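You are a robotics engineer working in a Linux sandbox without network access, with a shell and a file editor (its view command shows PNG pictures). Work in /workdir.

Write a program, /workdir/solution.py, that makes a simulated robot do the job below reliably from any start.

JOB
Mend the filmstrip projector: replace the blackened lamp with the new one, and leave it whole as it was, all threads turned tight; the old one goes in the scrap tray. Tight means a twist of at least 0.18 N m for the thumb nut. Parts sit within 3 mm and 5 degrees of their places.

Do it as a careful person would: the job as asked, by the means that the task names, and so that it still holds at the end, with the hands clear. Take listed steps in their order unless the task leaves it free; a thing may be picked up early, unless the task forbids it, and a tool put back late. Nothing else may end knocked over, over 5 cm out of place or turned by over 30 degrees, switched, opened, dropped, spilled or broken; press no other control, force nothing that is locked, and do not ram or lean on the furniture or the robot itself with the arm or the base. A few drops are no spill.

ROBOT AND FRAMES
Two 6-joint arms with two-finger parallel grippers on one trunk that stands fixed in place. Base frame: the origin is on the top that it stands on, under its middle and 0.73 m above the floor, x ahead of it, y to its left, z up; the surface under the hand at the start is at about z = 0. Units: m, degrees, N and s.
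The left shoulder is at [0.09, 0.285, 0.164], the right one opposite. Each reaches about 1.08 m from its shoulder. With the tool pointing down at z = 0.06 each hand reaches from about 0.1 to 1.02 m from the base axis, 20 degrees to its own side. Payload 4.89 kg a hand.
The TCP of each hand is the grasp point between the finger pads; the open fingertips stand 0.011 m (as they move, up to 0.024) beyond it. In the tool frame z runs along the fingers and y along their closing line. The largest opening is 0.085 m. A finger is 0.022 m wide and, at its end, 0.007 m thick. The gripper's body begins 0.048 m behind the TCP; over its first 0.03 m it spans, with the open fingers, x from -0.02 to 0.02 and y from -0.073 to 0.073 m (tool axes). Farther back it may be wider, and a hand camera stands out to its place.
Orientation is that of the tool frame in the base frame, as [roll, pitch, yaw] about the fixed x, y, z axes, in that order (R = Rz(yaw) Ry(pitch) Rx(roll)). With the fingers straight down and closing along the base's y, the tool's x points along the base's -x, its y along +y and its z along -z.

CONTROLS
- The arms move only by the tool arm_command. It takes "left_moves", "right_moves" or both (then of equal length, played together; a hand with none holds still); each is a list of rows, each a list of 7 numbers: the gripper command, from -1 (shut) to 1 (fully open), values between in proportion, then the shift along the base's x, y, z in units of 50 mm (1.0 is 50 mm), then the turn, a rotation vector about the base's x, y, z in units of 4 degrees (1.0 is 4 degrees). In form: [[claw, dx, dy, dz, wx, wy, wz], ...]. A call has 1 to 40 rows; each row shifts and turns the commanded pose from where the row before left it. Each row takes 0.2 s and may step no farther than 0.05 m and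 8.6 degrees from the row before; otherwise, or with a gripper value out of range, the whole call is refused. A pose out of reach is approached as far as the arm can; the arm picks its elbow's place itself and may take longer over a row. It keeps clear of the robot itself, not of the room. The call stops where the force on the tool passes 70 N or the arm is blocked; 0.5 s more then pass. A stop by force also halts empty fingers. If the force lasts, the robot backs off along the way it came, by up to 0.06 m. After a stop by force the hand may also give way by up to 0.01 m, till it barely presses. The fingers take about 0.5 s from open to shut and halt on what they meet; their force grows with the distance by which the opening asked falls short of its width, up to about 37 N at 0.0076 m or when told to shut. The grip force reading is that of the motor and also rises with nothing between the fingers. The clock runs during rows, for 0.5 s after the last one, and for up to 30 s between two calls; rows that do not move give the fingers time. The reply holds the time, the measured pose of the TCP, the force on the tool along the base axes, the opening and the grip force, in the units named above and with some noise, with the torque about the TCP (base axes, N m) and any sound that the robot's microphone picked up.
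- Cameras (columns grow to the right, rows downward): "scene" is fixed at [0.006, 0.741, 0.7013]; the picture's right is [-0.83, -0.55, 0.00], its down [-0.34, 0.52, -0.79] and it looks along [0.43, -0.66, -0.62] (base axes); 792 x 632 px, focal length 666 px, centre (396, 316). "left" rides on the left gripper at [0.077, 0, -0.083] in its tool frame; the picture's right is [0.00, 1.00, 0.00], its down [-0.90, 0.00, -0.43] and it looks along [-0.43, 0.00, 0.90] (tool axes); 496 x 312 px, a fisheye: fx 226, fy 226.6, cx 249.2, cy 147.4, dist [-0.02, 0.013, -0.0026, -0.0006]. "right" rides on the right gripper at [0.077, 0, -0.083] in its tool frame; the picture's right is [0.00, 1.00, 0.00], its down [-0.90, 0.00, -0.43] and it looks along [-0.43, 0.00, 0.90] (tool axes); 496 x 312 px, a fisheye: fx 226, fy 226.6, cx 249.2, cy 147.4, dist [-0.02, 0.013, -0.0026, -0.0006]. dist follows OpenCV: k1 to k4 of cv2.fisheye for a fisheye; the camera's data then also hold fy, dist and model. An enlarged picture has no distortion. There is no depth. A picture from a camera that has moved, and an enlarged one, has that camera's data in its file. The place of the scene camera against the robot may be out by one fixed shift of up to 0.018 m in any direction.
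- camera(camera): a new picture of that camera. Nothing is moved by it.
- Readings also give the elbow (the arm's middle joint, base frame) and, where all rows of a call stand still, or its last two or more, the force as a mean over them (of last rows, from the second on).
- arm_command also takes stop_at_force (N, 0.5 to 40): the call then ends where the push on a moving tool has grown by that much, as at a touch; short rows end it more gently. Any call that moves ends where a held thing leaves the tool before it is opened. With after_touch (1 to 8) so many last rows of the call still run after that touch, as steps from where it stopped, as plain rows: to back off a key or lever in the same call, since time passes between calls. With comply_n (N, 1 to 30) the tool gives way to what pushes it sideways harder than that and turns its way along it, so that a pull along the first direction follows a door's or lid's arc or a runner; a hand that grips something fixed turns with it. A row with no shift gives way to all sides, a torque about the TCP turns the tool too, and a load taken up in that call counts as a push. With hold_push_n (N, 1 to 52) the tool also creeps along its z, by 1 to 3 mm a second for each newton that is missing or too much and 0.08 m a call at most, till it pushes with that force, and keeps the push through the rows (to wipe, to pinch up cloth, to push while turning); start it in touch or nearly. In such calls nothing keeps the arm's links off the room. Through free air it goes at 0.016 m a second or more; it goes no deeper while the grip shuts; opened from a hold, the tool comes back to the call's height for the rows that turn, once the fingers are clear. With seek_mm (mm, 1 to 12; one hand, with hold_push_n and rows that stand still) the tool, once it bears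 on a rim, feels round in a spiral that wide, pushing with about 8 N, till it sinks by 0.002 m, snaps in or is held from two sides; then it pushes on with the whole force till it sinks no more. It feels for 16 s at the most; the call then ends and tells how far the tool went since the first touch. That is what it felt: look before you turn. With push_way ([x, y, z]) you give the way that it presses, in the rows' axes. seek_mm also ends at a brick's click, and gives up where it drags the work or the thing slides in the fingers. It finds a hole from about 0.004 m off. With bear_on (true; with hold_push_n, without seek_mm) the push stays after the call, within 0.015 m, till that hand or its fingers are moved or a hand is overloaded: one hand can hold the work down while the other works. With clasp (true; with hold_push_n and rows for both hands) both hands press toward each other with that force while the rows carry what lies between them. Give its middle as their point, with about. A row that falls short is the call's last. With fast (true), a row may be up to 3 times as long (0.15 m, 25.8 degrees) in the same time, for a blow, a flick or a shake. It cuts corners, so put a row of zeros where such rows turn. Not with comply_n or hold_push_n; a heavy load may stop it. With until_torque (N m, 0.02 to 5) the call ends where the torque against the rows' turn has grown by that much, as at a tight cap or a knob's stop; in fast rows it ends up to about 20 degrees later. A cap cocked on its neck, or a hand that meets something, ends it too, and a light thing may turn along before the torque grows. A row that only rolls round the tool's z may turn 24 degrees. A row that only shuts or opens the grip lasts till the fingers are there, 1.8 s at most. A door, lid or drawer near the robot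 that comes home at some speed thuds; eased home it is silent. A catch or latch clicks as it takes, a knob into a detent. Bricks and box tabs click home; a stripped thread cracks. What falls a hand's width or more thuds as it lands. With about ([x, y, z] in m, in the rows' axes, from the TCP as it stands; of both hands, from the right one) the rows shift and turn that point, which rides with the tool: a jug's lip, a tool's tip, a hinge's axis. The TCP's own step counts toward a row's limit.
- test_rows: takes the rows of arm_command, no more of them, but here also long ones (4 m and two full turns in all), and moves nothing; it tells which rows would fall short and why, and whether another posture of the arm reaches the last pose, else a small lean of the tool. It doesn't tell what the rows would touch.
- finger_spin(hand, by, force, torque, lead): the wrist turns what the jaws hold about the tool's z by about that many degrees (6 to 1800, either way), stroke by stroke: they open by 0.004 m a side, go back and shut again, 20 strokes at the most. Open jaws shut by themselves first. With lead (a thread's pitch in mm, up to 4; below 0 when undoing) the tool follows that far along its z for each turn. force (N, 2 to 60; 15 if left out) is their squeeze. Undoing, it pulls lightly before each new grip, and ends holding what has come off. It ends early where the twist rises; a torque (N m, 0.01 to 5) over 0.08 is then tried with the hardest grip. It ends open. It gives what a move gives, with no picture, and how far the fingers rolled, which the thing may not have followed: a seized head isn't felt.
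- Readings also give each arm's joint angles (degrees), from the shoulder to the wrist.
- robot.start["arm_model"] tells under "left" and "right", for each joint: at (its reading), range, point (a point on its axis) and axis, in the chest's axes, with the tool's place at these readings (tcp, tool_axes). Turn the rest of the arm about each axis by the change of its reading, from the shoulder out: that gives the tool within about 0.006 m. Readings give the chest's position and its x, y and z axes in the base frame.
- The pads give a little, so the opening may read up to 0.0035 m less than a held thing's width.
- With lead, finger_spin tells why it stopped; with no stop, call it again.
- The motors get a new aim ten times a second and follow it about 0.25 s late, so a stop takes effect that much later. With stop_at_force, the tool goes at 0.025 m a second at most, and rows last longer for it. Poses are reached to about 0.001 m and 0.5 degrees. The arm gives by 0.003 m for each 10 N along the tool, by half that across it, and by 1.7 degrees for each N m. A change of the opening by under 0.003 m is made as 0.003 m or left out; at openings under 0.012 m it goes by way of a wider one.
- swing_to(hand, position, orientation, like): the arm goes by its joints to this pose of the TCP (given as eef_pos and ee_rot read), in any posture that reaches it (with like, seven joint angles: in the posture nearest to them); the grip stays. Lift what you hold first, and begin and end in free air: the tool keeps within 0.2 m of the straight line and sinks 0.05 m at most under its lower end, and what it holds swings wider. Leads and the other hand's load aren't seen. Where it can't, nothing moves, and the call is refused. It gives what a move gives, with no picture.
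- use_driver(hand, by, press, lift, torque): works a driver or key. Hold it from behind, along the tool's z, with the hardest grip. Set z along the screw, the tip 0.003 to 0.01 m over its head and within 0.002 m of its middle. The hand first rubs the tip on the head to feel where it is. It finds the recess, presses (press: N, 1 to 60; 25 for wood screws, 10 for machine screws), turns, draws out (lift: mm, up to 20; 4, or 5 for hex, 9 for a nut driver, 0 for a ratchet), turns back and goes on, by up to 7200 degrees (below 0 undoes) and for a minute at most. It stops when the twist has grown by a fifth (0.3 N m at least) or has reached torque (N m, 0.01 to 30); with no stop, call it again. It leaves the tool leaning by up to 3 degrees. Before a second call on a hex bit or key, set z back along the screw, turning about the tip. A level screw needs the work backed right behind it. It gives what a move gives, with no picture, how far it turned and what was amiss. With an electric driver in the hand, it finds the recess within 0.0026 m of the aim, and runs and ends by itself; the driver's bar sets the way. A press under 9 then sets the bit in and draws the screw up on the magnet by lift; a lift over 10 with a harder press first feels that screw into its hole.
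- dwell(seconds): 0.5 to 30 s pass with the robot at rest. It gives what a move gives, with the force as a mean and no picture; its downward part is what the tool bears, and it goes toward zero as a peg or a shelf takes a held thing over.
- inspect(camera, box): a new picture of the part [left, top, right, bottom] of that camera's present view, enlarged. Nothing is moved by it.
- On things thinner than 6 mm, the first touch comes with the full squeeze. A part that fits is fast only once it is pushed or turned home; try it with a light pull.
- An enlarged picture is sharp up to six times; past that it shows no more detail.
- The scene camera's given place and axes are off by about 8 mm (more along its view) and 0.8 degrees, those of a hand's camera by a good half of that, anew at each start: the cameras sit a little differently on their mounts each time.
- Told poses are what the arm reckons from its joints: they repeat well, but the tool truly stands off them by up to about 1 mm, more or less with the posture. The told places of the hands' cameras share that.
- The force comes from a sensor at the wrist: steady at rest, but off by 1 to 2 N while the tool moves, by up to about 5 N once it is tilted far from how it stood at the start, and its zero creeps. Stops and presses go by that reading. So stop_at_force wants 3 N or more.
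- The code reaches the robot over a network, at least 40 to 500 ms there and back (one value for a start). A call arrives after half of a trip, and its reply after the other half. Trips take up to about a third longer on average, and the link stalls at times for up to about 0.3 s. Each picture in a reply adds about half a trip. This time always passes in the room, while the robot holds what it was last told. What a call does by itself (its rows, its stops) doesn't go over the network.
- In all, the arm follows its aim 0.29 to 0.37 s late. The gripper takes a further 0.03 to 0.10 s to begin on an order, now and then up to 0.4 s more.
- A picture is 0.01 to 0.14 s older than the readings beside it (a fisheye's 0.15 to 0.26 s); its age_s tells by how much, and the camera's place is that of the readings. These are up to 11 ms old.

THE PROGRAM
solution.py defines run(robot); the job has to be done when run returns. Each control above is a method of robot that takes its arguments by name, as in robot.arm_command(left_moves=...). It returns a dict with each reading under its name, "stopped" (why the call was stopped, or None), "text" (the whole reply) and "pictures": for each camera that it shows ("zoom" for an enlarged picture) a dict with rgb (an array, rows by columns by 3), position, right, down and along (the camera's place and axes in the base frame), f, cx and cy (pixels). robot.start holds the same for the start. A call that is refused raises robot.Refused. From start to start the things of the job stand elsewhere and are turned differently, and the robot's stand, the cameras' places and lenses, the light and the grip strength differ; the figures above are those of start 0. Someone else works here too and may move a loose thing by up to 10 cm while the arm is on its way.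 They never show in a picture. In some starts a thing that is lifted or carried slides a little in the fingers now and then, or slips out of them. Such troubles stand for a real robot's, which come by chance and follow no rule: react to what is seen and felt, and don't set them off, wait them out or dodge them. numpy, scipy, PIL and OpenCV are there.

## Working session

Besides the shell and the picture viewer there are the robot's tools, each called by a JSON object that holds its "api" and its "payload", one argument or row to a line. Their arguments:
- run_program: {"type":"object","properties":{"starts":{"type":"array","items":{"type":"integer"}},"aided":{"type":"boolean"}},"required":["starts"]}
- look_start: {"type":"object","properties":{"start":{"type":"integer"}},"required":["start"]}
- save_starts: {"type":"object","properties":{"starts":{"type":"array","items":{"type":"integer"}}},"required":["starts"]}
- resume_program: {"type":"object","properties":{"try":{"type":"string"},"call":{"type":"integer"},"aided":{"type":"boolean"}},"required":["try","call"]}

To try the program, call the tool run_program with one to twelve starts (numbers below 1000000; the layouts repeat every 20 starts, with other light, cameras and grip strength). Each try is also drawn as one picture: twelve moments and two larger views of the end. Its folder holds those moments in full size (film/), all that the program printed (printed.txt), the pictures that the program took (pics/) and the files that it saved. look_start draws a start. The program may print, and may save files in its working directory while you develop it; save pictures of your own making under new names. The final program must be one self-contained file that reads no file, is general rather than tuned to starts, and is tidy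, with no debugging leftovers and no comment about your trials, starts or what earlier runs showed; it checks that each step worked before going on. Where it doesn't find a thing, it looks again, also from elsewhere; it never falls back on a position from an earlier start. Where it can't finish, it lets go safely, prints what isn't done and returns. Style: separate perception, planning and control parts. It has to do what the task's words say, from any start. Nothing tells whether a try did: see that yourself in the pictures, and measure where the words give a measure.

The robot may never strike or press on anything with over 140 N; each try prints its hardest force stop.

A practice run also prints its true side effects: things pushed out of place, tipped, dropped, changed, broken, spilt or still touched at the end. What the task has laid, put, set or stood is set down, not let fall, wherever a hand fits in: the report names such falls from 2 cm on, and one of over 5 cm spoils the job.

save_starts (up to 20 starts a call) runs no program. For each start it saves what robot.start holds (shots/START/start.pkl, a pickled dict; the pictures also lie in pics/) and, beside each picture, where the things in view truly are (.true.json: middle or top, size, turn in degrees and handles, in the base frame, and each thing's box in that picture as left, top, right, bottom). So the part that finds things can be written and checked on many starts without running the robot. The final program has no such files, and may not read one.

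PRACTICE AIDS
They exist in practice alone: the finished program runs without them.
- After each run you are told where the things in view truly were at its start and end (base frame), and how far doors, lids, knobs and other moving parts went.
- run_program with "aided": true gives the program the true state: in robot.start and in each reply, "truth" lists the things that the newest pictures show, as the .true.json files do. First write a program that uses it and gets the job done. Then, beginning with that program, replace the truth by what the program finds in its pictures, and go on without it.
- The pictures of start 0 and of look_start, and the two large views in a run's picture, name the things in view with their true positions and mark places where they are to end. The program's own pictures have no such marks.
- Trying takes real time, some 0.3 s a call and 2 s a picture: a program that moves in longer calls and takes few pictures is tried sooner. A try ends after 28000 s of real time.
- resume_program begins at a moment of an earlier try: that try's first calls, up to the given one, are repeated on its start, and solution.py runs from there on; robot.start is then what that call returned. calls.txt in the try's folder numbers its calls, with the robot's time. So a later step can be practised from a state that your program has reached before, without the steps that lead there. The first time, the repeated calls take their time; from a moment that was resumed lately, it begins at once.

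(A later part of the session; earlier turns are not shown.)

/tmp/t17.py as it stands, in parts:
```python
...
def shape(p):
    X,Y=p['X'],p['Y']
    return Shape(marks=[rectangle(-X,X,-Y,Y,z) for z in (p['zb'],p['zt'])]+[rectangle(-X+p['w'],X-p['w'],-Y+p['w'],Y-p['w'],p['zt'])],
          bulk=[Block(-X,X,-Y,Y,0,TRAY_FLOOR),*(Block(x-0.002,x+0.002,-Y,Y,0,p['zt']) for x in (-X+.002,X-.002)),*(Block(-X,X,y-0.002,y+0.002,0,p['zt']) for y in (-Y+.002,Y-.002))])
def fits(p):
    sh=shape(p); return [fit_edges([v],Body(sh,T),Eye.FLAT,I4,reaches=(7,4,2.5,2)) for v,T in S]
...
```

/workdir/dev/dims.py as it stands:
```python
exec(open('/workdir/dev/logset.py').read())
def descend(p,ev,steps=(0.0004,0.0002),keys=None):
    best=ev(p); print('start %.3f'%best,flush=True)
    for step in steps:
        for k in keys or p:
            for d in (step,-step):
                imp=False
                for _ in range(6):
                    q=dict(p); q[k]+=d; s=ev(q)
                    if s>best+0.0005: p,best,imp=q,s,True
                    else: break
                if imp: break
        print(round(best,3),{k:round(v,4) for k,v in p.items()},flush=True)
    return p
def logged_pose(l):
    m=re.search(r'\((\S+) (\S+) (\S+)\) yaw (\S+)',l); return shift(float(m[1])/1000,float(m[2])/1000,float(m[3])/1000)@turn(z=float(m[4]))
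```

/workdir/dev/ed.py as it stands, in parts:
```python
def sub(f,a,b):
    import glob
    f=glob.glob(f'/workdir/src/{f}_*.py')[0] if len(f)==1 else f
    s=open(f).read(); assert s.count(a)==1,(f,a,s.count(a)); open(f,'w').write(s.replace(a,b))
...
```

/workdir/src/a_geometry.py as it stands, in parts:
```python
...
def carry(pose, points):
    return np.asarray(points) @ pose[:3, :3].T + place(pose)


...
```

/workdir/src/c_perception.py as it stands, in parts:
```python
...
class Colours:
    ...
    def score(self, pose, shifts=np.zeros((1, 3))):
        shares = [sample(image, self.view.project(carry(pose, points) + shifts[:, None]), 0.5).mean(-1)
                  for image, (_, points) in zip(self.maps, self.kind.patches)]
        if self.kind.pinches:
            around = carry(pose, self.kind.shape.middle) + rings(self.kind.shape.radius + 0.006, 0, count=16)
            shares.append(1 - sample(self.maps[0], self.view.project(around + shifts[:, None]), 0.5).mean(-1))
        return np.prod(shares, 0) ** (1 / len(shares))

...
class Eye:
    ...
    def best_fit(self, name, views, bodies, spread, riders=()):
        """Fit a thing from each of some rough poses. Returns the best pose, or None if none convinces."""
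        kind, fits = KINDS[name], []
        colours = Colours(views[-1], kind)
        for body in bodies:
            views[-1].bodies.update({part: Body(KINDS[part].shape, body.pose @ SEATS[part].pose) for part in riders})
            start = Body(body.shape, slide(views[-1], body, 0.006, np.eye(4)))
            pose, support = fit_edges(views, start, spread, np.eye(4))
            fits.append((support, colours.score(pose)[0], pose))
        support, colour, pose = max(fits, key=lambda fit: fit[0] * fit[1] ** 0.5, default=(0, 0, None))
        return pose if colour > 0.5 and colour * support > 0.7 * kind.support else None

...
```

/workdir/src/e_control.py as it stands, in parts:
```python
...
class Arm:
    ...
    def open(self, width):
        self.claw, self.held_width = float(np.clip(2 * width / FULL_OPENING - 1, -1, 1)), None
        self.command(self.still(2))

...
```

```bash
cd /workdir && cat src/f_job.py
```

```text
# ==================================================================================================
# The job
# ==================================================================================================

WORK_MIDDLE, WORK_RADIUS = np.array([0.36, 0.0, 0.0]), 0.45
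VANTAGES = [pointing_down((0.37, y, 0.36), pitch=20) for y in (0.0, -0.18, 0.22)]
HIGH = 0.42
TORQUE = 0.27  # N m, half as much again as counts as tight


class Lost(Failure):
    """Things are not where they were."""

    def __init__(self, *names):
        super().__init__(f"the {' and the '.join(names)} could not be seen in place")
        self.names = names


class Job:
    """The steps of the job. Each starts from the scene as it is, so it can be tried again."""

    TRIES = 5

    def __init__(self, robot):
        self.robot = robot
        self.arm = Arm(robot, "left")
        self.scene = Scene()
        self.eye = Eye(self.arm, self.scene)
        self.planner = Planner(self.arm, self.scene)
        self.pinch = None
        self.lost = set()  # things that have to be looked for
        self.rough = set()  # things that were only seen from afar
        self.fitted = set()  # parts that were put on and felt to go home

    def steps(self):
        steps = [("make room", self.make_room), ("find the projector", self.find_projector),
                 ("calibrate the camera", self.calibrate), ("find the other things", self.survey),
                 ("stand the new lamp up", self.stand_lamp)]
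        steps += [(f"take the {name} off", partial(self.remove, name)) for name in (*NUTS, *COVERS[::-1])]
        steps += [("put the old lamp in the scrap tray", self.scrap)]
        steps += [(f"fit the {name}", partial(self.install, name)) for name in ("new lamp", *COVERS)]
        steps += [(f"screw the {name} tight", partial(self.fasten, name)) for name in NUTS]
        return steps + [("check the work", self.check)]

    def attempt(self, label, step):
        for tried in range(self.TRIES):
            try:
                if tried:
                    self.recover()
                step()
                return True
            except Failure as failure:
                print(f"Trying to {label}: {failure}.")
                self.note(failure)
        return False

    def note(self, failure):
        if isinstance(failure, Dropped) and self.scene.held:
            self.lost.add(self.scene.held)
            self.scene.mounted.discard(self.scene.held)
            self.scene.let_go(self.arm.pose)
        elif isinstance(failure, Lost):
            self.lost.update(failure.names)

    def give_up(self):
        """Set down what is held, and take the hand away."""
        for step in (self.get_clear, lambda: self.scene.held and self.park(self.scene.held), self.get_clear, self.withdraw):
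            try:
                step()
            except Failure as failure:
                print(f"While stopping: {failure}.")
                self.note(failure)

    # ---- Moving about ----------------------------------------------------------------------------

    def go(self, goals):
        """Go to the first of some poses that can be reached."""
        self.arm.follow(self.planner.first_route(goals))

    def travel(self, path):
        """Follow a path, and make sure before its descent that the things stand where they stood."""
        top = max(index for index, tool in enumerate(path) if tool[2, 3] > max(p[2, 3] for p in path) - 1e-4)
        self.arm.follow(path[:top + 1])
        missing = self.eye.missing()
        if missing:
            raise Lost(*missing)
        if path[top + 1:]:
            self.arm.follow(path[top + 1:])

    def make_room(self):
        other = Arm(self.robot, "right")
        other.move(at_height(other.pose, HIGH), 0.04)
        other.move(pointing_down((0.50, -0.43, HIGH + 0.03)), 0.04)
        self.arm.move(at_height(self.arm.pose, HIGH), 0.04)

    def withdraw(self):
        self.go(VANTAGES)

    def get_clear(self):
        """Take the hand out from among the things."""
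        if self.scene.held:
            for _ in range(5):
                if not self.planner.passable(self.arm.pose, self.arm.opening):
                    self.arm.move(shift(z=0.03) @ self.arm.pose, 0.008)
        else:
            self.arm.open(np.clip(self.arm.opening + 0.012, 0.03, FULL_OPENING))
            if not self.planner.passable(self.arm.pose, self.arm.opening):
                self.arm.move(backed_off(self.arm.pose), 0.01)

    def recover(self):
        self.get_clear()
        self.withdraw()
        self.lost.update(self.eye.missing(self.lost))
        for name in [name for name in KINDS if name in self.lost]:
            self.search(name)
            self.lost.remove(name)

    # ---- Looking ---------------------------------------------------------------------------------

    def still_seated(self, name):
        """Whether a part that was last on or over its seat is there."""
        self.scene.mounted.discard(name)
        seat = self.scene.seat(name)
        if name in self.scene.poses and norm((place(self.scene.poses[name]) - place(seat))[:2]) < 0.04:
            views = []
            for _ in range(2):
                self.go(self.planner.lookouts(carry(seat, KINDS[name].shape.middle), views))
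                self.locate("projector")
                views.append(self.eye.view(carry(self.scene.seat(name), KINDS[name].shape.middle),
                                           KINDS[name].shape.radius + 0.03))
                if self.eye.finds_seated(name, views[-1]):
                    return True
        self.fitted.discard(name)
        return False

    def search(self, name):
        """Find a thing anew: on its seat, near where it was or anywhere, from one vantage after another."""
        if name in SEATS and self.still_seated(name):
            return
        areas, vantages = [(WORK_MIDDLE, WORK_RADIUS)], [[vantage] for vantage in VANTAGES]
        if name in self.scene.poses:
            middle = self.scene.body(name).middle
            areas.insert(0, (middle, 0.14))
            vantages.insert(0, [pointing_down((*middle[:2], 0.3), yaw, 15) for yaw in (0, 180)] + VANTAGES)
        for goals in vantages:
            self.go(goals)
            wide = self.eye.view()
            if any(self.eye.find(name, wide, centre, radius) for centre, radius in areas):
                self.rough.add(name)
                return
        raise Failure(f"the {name} was not found")

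    def examine(self, name):
        """Measure a part that may lie in any way, and what it may lie on, from two sides."""
        views = []
        for _ in range(2):
            middle = self.scene.body(name).middle
            self.go(self.planner.lookouts(middle, views))
            for support in ("projector", "tray", "holder"):
                if self.scene.body(support).distance(middle) < 0.06:
                    self.eye.measure(support, self.eye.close_view(support))
            views.append(self.eye.close_view(name, 0.03))
            if not self.eye.make_out(name, views):
                raise Lost(name)
        self.rough.remove(name)

    def find_projector(self):
        self.scene.mounted = {"old lamp", *COVERS, *NUTS}
        self.search("projector")
        self.search("leaflet")

    def calibrate(self):
        """Find how the camera sits on its mount by looking at the hood from all round."""
        self.eye.correction = np.eye(4)
        views, poses = [], []
        for height, yaw, pitch in ((0.30, 0, 15), (0.22, 0, 0), (0.22, -110, 0), (0.22, 110, 0)):
            projector = self.scene.poses["projector"]
            self.go([pointing_down(carry(projector, (0, 0, height)), yaw, pitch)])
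            view = self.eye.close_view("hood").without("hood", "clamp bar", "chimney", "old lamp", "projector")
            pose = slide(view, self.scene.body("hood"), 0.016, np.eye(4))
            pose, support = fit_edges([view], Body(HOOD.shape, pose), (8, 8, 8, 1, 1, 4), np.eye(4))
            if support < HOOD.support:
                raise Lost("projector")
            views.append(view)
            poses.append(pose)
        correction, hood, miss = solve_mount(views, poses)
        if miss > 3.0:
            raise Lost("projector")
        self.eye.correction = correction
        self.scene.poses.update({name: hood @ inv(SEATS["hood"].pose) @ SEATS[name].pose for name in self.scene.mounted})
        self.scene.poses["projector"] = hood @ inv(SEATS["hood"].pose)

    def survey(self):
        for name in ("tray", "holder", "new lamp"):
            self.search(name)
        for vantage in (VANTAGES[2], *VANTAGES[:2]):
            self.go([vantage])
            self.scene.table.update(self.eye.view())

    def locate(self, name):
        """Measure a thing that should be in view; one that lies on its side may have rolled."""
        radius = 0.022 if tilt(self.scene.poses[name]) > 45 else 0.010
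        if not self.eye.measure(name, self.eye.close_view(name), radius):
            raise Lost("projector", name) if name in self.scene.mounted else Lost(name)

    # ---- Taking and setting down -----------------------------------------------------------------

    def reach_for(self, name):
        """Put the open fingers round a part."""
        if name in self.rough:
            self.examine(name)
        grip, path = self.planner.grip(name)
        self.arm.open(grip.pinch.opening)
        self.travel(path)
        if name in self.scene.mounted:
            self.locate("projector")
        self.locate(name)
        grip = self.planner.renewed(name, grip)
        self.arm.move(backed_off(grip.tool, 0.035))
        if self.arm.feel(grip.tool, 6) and norm(place(self.arm.pose) - place(grip.tool)) > 0.004:
            raise Lost(name)
        return grip

    def hold(self, name, grip):
        """Shut the fingers, which centres the part between them."""
        if not self.arm.close(grip.pinch.width):
            raise Lost(name)
        short = place(inv(self.arm.pose) @ grip.tool) * (1, 0, 1)
        self.scene.held, self.scene.in_hand, self.pinch = name, shift(*short) @ grip.in_hand, grip.pinch
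        self.fitted.discard(name)

    def lift(self, name):
        rise = 0.03
        if name in self.scene.mounted:
            if "lamp" in name.split() and not self.arm.pull(45):
                self.release()
                raise Failure("the lamp does not come out of its socket")
            rise = POST_TOP + 0.008 - self.scene.load(self.arm.pose).pose[2, 3]
            self.scene.mounted.remove(name)
        self.arm.move(shift(z=rise) @ self.arm.pose, 0.008)

    def take(self, name):
        if self.scene.held != name:
            self.hold(name, self.reach_for(name))
            self.lift(name)
        self.scene.mounted.discard(name)
        if not self.eye.measure_load():
            self.park(name)
            raise Lost(name)

    def release(self):
        self.arm.open(self.pinch.opening)
        self.scene.let_go(self.arm.pose)
        self.arm.move(backed_off(self.arm.pose), 0.01)

    def put_down(self, name, spots, leans=(0,), on=None):
        """Stand the held part at one of the spots, or lay it there if it can't be stood up."""
        goal, path = self.planner.set_down(name, self.pinch, spots, leans)
        self.travel(path)
        if on:
            before = self.scene.poses[on]
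            self.locate(on)
            goal = self.scene.poses[on] @ inv(before) @ goal
        slack = 0.005 if self.eye.measure_load() else 0.022
        tool = goal @ inv(self.scene.in_hand)
        self.arm.move(shift(z=slack + 0.005) @ tool)
        touched = self.arm.feel(shift(z=-slack - 0.003) @ tool, 4)
        if not touched or self.arm.pose[2, 3] > tool[2, 3] + slack:
            raise Failure(f"the {name} did not come to rest where it should")
        self.release()
        self.scene.poses[name][2, 3] = goal[2, 3]
        if not (tilt(goal) < 10 and self.eye.measure(name, self.eye.close_view(name))):
            self.search(name)

    def park(self, name):
        self.put_down(name, self.planner.spots(name))

    def stand_lamp(self):
        for _ in range(4):
            if self.scene.held is None and tilt(self.scene.poses["new lamp"]) < 10:
                return
            self.take("new lamp")
            self.park("new lamp")
        raise Failure("the new lamp still lies on its side")

    # ---- Taking the projector apart --------------------------------------------------------------

    def unscrew(self, name):
        grip = self.reach_for(name)
        for _ in range(8):
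            free = "come off" in self.arm.spin(-1800)
            if not free:
                self.centre_on(name)
                free = self.arm.close(grip.pinch.width) and self.arm.pull(6)
            if free:
                self.hold(name, Grip(grip.pinch, self.arm.pose @ grip.in_hand, grip.in_hand))
                self.lift(name)
                return
        raise Failure(f"the {name} does not come off")

    def centre_on(self, name):
        """Measure a nut between the open fingers, and set them square round it again."""
        self.scene.poses[name][2, 3] += self.arm.pose[2, 3] - self.planner.options(name)[0].tool[2, 3]
        if not self.eye.measure(name, self.eye.close_view(name), 0.005, Eye.THREADED):
            raise Lost("projector", name)
        self.arm.move(pointing_down(place(self.planner.options(name)[0].tool), heading(self.arm.pose[:3, 1]) - 90))

    def in_the_way(self, name):
        x, y, _ = carry(inv(self.scene.poses["projector"]), self.scene.body(name).middle)
        return self.scene.held == name or abs(x) < 0.07 and -0.16 < y < 0.05

    def remove(self, name):
        if name in self.scene.mounted and name in NUTS and self.scene.held != name:
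            self.unscrew(name)
        if self.in_the_way(name):
            self.take(name)
            self.park(name)

    def in_tray(self, name):
        middle = carry(inv(self.scene.poses["tray"]), self.scene.body(name).middle)
        return self.scene.held != name and np.all(np.abs(middle) < (0.045, 0.035, 0.04))

    def scrap(self):
        if not self.in_tray("old lamp"):
            self.take("old lamp")
            spots = [(0, 0), (0.015, 0), (-0.015, 0), (0, 0.012), (0, -0.012)]
            self.put_down("old lamp", carry(self.scene.poses["tray"], [(*spot, TRAY_FLOOR) for spot in spots]),
                          leans=(0, 4, 8), on="tray")

    # ---- Putting it together ---------------------------------------------------------------------

    def take_upright(self, name):
        """Take a part so that it hangs straight under the hand, standing it up first if need be."""
        for _ in range(5):
            self.take(name)
            if self.pinch is KINDS[name].pinches[0] and tilt(DOWN @ self.scene.in_hand) < (3 if name in NUTS else 6):
                return
            self.park(name)
        raise Failure(f"the {name} does not hang straight")

    def over_seat(self, name, height):
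        """The tool's pose at which the held part is that high over its seat."""
        seat, in_hand = self.scene.seat(name), self.scene.in_hand
        twins = [seat @ turn(z=yaw) @ inv(in_hand) for yaw in ((0,) if name == "hood" else (0, 180))]
        return shift(z=height) @ max(twins, key=lambda tool: tool[1, 1])

    def height_over_seat(self, name):
        return self.arm.pose[2, 3] - self.over_seat(name, 0)[2, 3]

    def offer(self, name):
        """Line the held part up with its seat, just over where it meets its guide."""
        clear = POST_TOP + 0.02 - SEATS[name].pose[2, 3]
        aside = self.scene.poses["projector"][:3, 1] * (0.09 if name == "hood" else 0.035)
        self.travel(self.planner.first_route([shift(*aside) @ self.over_seat(name, clear)]))
        self.locate("projector")
        self.eye.measure_load()
        self.arm.move(self.over_seat(name, clear))
        self.arm.move(self.over_seat(name, clear - 0.008), 0.008)
        self.locate("projector")
        self.eye.measure_load()
        if self.arm.feel(self.over_seat(name, SEATS[name].entry + 0.006)):
            raise Failure(f"the {name} met something over its seat")
        self.arm.move(self.over_seat(name, SEATS[name].entry + 0.003))

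    def lower(self, name, slack):
        """Lower the held part until it bears within `slack` of its seat, feeling for the way in if it catches."""
        for _ in range(7):
            before = self.height_over_seat(name)
            self.arm.feel(shift(z=-0.004 - before) @ self.arm.pose)
            height = self.height_over_seat(name)
            if before - height < 0.001:
                if height < slack:
                    return
                self.arm.press(8, seek_mm=3)
                self.arm.move(turned(self.arm.pose, turn(*rotation_between(self.arm.pose, self.over_seat(name, 0)))))
        raise Failure(f"the {name} does not go down on its seat")

    def push_home(self, name):
        for force in (22, 34, 48):
            self.arm.press(force)
            if "snap" in self.arm.sounds:
                return
        raise Failure(f"the {name} did not snap in")

    def verify(self, name):
        """Make sure that a part that was let go of sits on its seat."""
        self.fitted.add(name)
        self.scene.poses[name] = self.scene.seat(name)
        self.locate(name)

    def install(self, name):
        if name in self.fitted:
            return
        self.take_upright(name)
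        self.arm.sounds = ""
        self.offer(name)
        self.lower(name, 0.005)
        if name == "new lamp":
            self.push_home(name)
        self.scene.mounted.add(name)
        self.release()
        self.verify(name)

    def start_nut(self, name):
        """Bring a nut onto its thread, and leave the fingers round it."""
        if name in self.scene.mounted and self.scene.held != name:
            self.reach_for(name)
            return
        self.take_upright(name)
        self.offer(name)
        self.lower(name, 0.009)
        self.scene.let_go(self.arm.pose)
        self.scene.mounted.add(name)

    def fasten(self, name):
        if name in self.fitted:
            return
        self.start_nut(name)
        for _ in range(6):
            tight = "rose to the torque" in self.arm.spin(1800, torque=TORQUE)
            self.centre_on(name)
            if tight:
                self.arm.move(backed_off(self.arm.pose), 0.01)
                if self.scene.poses[name][2, 3] < self.scene.seat(name)[2, 3] + 0.003:
                    return self.verify(name)
                self.unscrew(name)
                raise Failure(f"the {name} jammed before it was down")
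        raise Failure(f"the {name} does not get tight")

    def check(self):
        """Look the work over, and leave the hand high over it."""
        self.scrap()
        for name in NUTS:
            self.fasten(name)
        for names in (("tray", "old lamp"), ("projector", "hood", *NUTS)):
            self.go(self.planner.lookouts(self.scene.body(names[1]).middle))
            for name in names:
                self.locate(name)
        self.withdraw()
        if not self.in_tray("old lamp"):
            raise Failure("the old lamp is not in the tray")


def run(robot):
    job = Job(robot)
    steps = job.steps()
    for index, (label, step) in enumerate(steps):
        if not job.attempt(label, step):
            job.give_up()
            print("Not done:", "; ".join(label for label, _ in steps[index:]))
            return
    print("The lamp is replaced and the projector is whole again.")
```

```bash
cd /workdir; cat dev/build.py dev/dbg.py dev/lg.sh dev/ed.py; cat /tmp/t18.py
```

```text
"""build.py [final|dbg] [stop=N] [resume=RUN:STEP] [extra=file]"""
import sys,glob,base64,zlib
a=dict(x.split('=') for x in sys.argv[2:])
s='\n\n'.join(open(f).read().strip('\n')+'\n' for f in sorted(glob.glob('/workdir/src/*.py')))
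if sys.argv[1]=='dbg':
    s+=open('/workdir/dev/dbg.py').read()+'STOP = %s\n'%a.get('stop')
    if 'resume' in a:
        import pickle
        r,i=a['resume'].split(':'); b=open(f'/workdir/runs/{r}/state{int(i):02d}.pkl','rb').read()
        s+='RESUME = pickle.loads(zlib.decompress(base64.b64decode(%r)))\n'%base64.b64encode(zlib.compress(b))
        print('resume try',r,'call',pickle.loads(b)['n'])
    else: s+='RESUME = None\n'
    if 'extra' in a: s+=open(a['extra']).read()
open('/workdir/solution.py','w').write(s)
compile(s,'solution.py','exec')


# ---------------- debug hooks (development only) ----------------
import pickle, time, traceback, base64, zlib
np.set_printoptions(precision=4, suppress=True, linewidth=200)
_LOG = open('log.txt', 'w'); _N = [0]; _TRUTH = {}; _J = []
def log(*a):
    print(*a, file=_LOG, flush=True)
def _b(T, sh=None):
    p = place(T) if sh is None else carry(T, sh.middle)
    return '(%.1f %.1f %.1f) yaw %.1f tilt %.1f' % (*(p * 1000), heading(T[:3, 0] if tilt(T) < 45 else T[:3, 2]), tilt(T))
_TN = {'projector': 'filmstrip projector', 'leaflet': 'projector leaflet', 'tray': 'scrap tray', 'holder': 'lamp holder', 'hood': 'lamp hood',
       'clamp bar': 'bar', 'chimney': 'chimney', 'first nut': 'thumb nut', 'second nut': 'thumb nut', 'old lamp': 'blackened lamp', 'new lamp': 'new lamp'}
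def _err(name, T):
    m = carry(T, KINDS[name].shape.middle)
    if name == 'projector': m = carry(T, (0, -0.055, 0.075))
    c = [t for t in _TRUTH.get('t', []) if 'centre' in t and _TN[name] in t['name']]
    if not c: return ''
    t = min(c, key=lambda t: norm(np.array(t['centre']) - m))
    return 'ERR %s true yaw %s tilt %s' % (np.round((m - t['centre']) * 1000, 1), t.get('yaw'), t.get('tilt'))
_call = Arm.call
def _dcall(self, control, **k):
    _N[0] += 1
    try: r = _call(self, control, **k)
    except Failure as e:
        log(_N[0], control, 'REFUSED', e); raise
    if 'truth' in r and control in ('camera', 'inspect'): _TRUTH['t'] = r['truth']
    if control in ('camera', 'inspect'): return r
    extra = [l[:220] for l in r['text'].split('\n') if not l.startswith(('left_', 'right_', 'chest', 'time:', 'left joints allow', 'right joints allow', 'truth'))]
    if control == 'test_rows':
        if 'every row is in reach' not in r['text']: log(_N[0], 'test', *extra)
        return r
    o = {a: b for a, b in k.items() if 'moves' not in a and a != 'hand'}
    h = self.side
    log(_N[0], control[:3], r.get('time'), h[0], r[h + '_eef_pos'], r[h + '_ee_rot'], 'F', r[h + '_contact_force'], 'w', r[h + '_grip_width'], o or '', *extra)
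    return r
Arm.call = _dcall
def _state(sc):
    return dict(poses={k: v.copy() for k, v in sc.poses.items()}, mounted=set(sc.mounted), held=sc.held, in_hand=sc.in_hand)
_view = Eye.view
_VIEWS = open('views.pkl', 'wb')
def _dview(self, *a):
    v = _view(self, *a); v.n = _N[0]
    pickle.dump(dict(n=v.n, lens={k: x for k, x in v.lens.items() if k != 'rgb'}, corr=self.correction, tc=v.table_colour, opening=self.arm.opening,
                     tool=v.bodies['hand'].pose, truth=_TRUTH.get('t'), **_state(self.scene)), _VIEWS); _VIEWS.flush()
    return v
Eye.view = _dview
_FITS = []
_fit = fit_edges
def fit_edges(views, body, *a, **k):
    r = _fit(views, body, *a, **k); _FITS.append((views[-1], Body(body.shape, r[0]), r[1])); return r
def _overlay(tag, fit):
    v, b, s = fit
    im = v.lens['rgb'][:, :, ::-1].copy()
    P, _ = v.outline(b)
    for u in v.project(carry(b.pose, P)): cv2.circle(im, tuple(int(round(a * 16)) for a in u), 12, (0, 255, 0), -1, cv2.LINE_AA, 4)
    cv2.imwrite('o%03d_%s.jpg' % (v.n, tag.replace(' ', '')), im)
_measure = Eye.measure
def _dmeasure(self, name, view, *a, **k):
    _FITS.clear(); before = self.scene.poses[name].copy(); t = time.process_time()
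    r = _measure(self, name, view, *a, **k); f = max(_FITS, key=lambda f: f[2])
    log('   measure', view.n, name, r, 'sup %.2f' % f[2], _b(f[1].pose), 'moved', np.round((place(f[1].pose) - place(before)) * 1000, 1), _err(name, f[1].pose), '%.1fs' % (time.process_time() - t))
    _overlay(name, f); return r
Eye.measure = _dmeasure
_ml = Eye.measure_load
def _dml(self):
    _FITS.clear(); before = self.scene.in_hand.copy(); t = time.process_time()
    r = _ml(self); f = max(_FITS, key=lambda f: f[2]); ih = inv(f[0].bodies['hand'].pose) @ f[1].pose; sh = KINDS[self.scene.held].shape
    log('   load', f[0].n, self.scene.held, r, 'sup %.2f' % f[2], 'moved', np.round((carry(ih, sh.middle) - carry(before, sh.middle)) * 1000, 1), np.round(rotation_between(before, ih), 1), _err(self.scene.held, f[1].pose), '%.1fs' % (time.process_time() - t))
    _overlay('load', f); return r
Eye.measure_load = _dml
_find = Eye.find
def _dfind(self, name, *a, **k):
    _FITS.clear(); t = time.process_time(); r = _find(self, name, *a, **k)
    log('   find', name, r, [(f[0].n, round(tilt(f[1].pose)), round(f[2], 2)) for f in _FITS], (_b(self.scene.poses[name]), _err(name, self.scene.poses[name])) if r else '', '%.1fs' % (time.process_time() - t))
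    if _FITS: _overlay('find' + name, max(_FITS, key=lambda f: f[2]))
    return r
Eye.find = _dfind
def _logged(fn):
    f = getattr(Eye, fn)
    def g(self, name, *a, **k):
        _FITS.clear(); t = time.process_time(); r = f(self, name, *a, **k)
        log('  ', fn, _N[0], name, r, [(round(tilt(x[1].pose)), round(x[2], 2)) for x in _FITS], (_b(self.scene.poses[name]), _err(name, self.scene.poses[name])) if r else '', '%.1fs' % (time.process_time() - t))
        if _FITS: _overlay(fn + name, max(_FITS, key=lambda x: x[2]))
        return r
    setattr(Eye, fn, g)
_logged('make_out'); _logged('finds_seated')
_sm = solve_mount
def solve_mount(views, poses):
    r = _sm(views, poses); log('   mount', np.round(place(r[0]) * 1000, 1), np.round(rotation_between(np.eye(4), r[0]), 2), _b(r[1]), 'rms %.2f' % r[2], [round(f[2], 2) for f in _FITS[-4:]]); return r
def _timed(cls, name):
    f = getattr(cls, name)
    def g(self, *a, **k):
        t = time.process_time()
        try: return f(self, *a, **k)
        finally:
            if time.process_time() - t > 1.5: log('   slow', name, '%.1fs' % (time.process_time() - t))
    setattr(cls, name, g)
for _c, _n in ((Planner, 'grip'), (Planner, 'set_down'), (Planner, 'first_route'), (Eye, 'missing')): _timed(_c, _n)
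_note = Job.note
def _dnote(self, failure):
    log('!! FAIL', type(failure).__name__, failure, [f.name for f in traceback.extract_tb(failure.__traceback__)][1:]); _note(self, failure)
Job.note = _dnote
_attempt = Job.attempt
def _dattempt(self, label, step):
    labels = [l for l, _ in self.steps()]; i = labels.index(label)
    if RESUME:
        if i < RESUME['i']: return True
        if i == RESUME['i']:
            vars(self.scene).update(RESUME['scene']); vars(self.scene.table).update(RESUME['table']); vars(self.eye).update(RESUME['eye'])
            self.arm.claw = RESUME['claw']; _N[0] = RESUME['n']; vars(self).update(RESUME.get('job', {}))
    if STOP is not None and i > STOP: return True
    log('==', i, label, 'after call', _N[0], 'cpu %.0f' % time.process_time())
    pickle.dump(dict(i=i, n=_N[0], scene=_state(self.scene), table=vars(self.scene.table), claw=self.arm.claw, job=dict(lost=self.lost, rough=self.rough, fitted=self.fitted),
                     eye={k: v for k, v in vars(self.eye).items() if k in ('correction', 'table_colour', 'mount')},
                     start={k: v for k, v in self.robot.start.items() if k in ('arm_model', 'chest position')}, lens={k: v for k, v in self.eye.lens.items() if k != 'rgb'}), open('state%02d.pkl' % i, 'wb'))
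    return _attempt(self, label, step)
Job.attempt = _dattempt
_run = run
def run(robot):
    if RESUME:
        robot.start.update(RESUME['start']); robot.start['pictures'] = {'left': dict(RESUME['lens'], rgb=np.zeros((312, 496, 3), np.uint8))}
    try: _run(robot)
    except Exception:
        log(traceback.format_exc()); raise
#!/bin/bash
# lg.sh RUN [from] [to] : log without plain moves (A=1 keeps them)
f=$(ls -d /workdir/runs/$1*|head -1)/log.txt
sed -e 's/head pan, tilt: \[[^]]*\] *//' $f | { if [ -n "$A" ]; then cat; else grep -v '^[0-9]* arm.*w 0.0[0-9]* *$'; fi; } | sed -e 's/stopped in row [0-9]* (left hand): the force on the tool changed by as much as was asked.*/TOUCH/' -e 's/true yaw //' -e 's/the commanded pose.*//' -e 's/test left hand would fall short: row [0-9, ]*(row [0-9]*: \([^;]*\);.*/test \1/' -e "s/{'stop_at_force': \([0-9.]*\)}/f\1/" -e 's/, /,/g' | cut -c1-${W:-200} | sed -n "${2:-1},${3:-\$}p"
def sub(f,a,b):
    import glob
    f=glob.glob(f'/workdir/src/{f}_*.py')[0] if len(f)==1 else f
    s=open(f).read(); assert s.count(a)==1,(f,a,s.count(a)); open(f,'w').write(s.replace(a,b))
def between(f,a,b,new):
    import glob
    f=glob.glob(f'/workdir/src/{f}_*.py')[0] if len(f)==1 else f
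    s=open(f).read(); assert s.count(a)==1,(f,a,s.count(a)); i=s.index(a); j=s.index(b,i+1) if b else len(s)
    open(f,'w').write(s[:i]+new+s[j:])
exec(open('/workdir/dev/dims.py').read())
for name in ('clamp bar','first nut','second nut','chimney','hood','old lamp'):
  for run in RUNS:
    prev=None
    for r,n,k,ok,l in items([run],('make_out',),name):
        v=load(run,n); e=eye_of(v); views=[v] if prev is None or n-prev.n>8 else [prev,v]
        ok2=e.make_out(name,views); T=e.scene.poses[name]; sh=KINDS[name].shape
        print(run[4:],n,name,len(views),ok2,brief(T,sh),'low %.1f'%(1000*carry(T,sh.points)[:,2].min()),'| was',re.sub(r'.*(True|False) ','',l.strip())[:150].replace(', ',','))
        prev=v if len(views)==1 else None
```

```bash
cd /workdir && cat > /tmp/e1.py <<'EOF'
exec(open('dev/ed.py').read())
sub('c', """            fits.append((support, colours.score(pose)[0], pose))
""", """            if carry(pose, kind.shape.points)[:, 2].min() > -0.005:
                fits.append((support, colours.score(pose)[0], pose))
""")
EOF
python /tmp/e1.py && python dev/build.py dbg && cp -r src /tmp/src_v3 && timeout 500 python /tmp/t18.py 2>&1 | cut -c1-150 | head -20
```

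```text
start0 381 clamp bar 1 True (297.3 298.8 7.2) yaw 1.8 tilt 1.8 low -2.1 | was [(3,0.72),(3,0.72),(103,0.39),(173,0.69)] ('(298.0 299.0 -3.1) yaw 1.8 t
start0 384 clamp bar 2 True (297.1 299.3 8.1) yaw 1.8 tilt 2.6 low -0.8 | was [(1,0.58),(2,0.59),(108,0.16),(171,0.29)] ('(297.6 299.1 -1.2) yaw 1.6 t
start1 305 clamp bar 1 True (98.2 198.0 7.3) yaw 2.1 tilt 1.2 low -1.6 | was [(176,0.84),(3,0.72),(104,0.33),(176,0.84)] ('(98.7 198.0 0.1) yaw 19.1 t
start1 308 clamp bar 2 True (97.8 198.5 8.2) yaw 1.9 tilt 3.7 low -0.6 | was [(166,0.6),(2,0.65),(172,0.3),(104,0.24)] ('(97.8 197.9 -0.1) yaw 2.0 til
start4 461 second nut 1 True (469.2 198.5 7.5) yaw 0.0 tilt 0.5 low 0.5 | was [(0,0.75),(0,0.75),(87,0.19),(179,0.44)] ('(469.3 198.4 0.5) yaw 0.0 til
start4 464 second nut 2 True (469.2 198.4 7.5) yaw -1.6 tilt 0.6 low 0.4 | was [(0,0.71),(1,0.73),(90,0.11),(179,0.43)] ('(469.2 198.5 0.5) yaw -1.6 t
```

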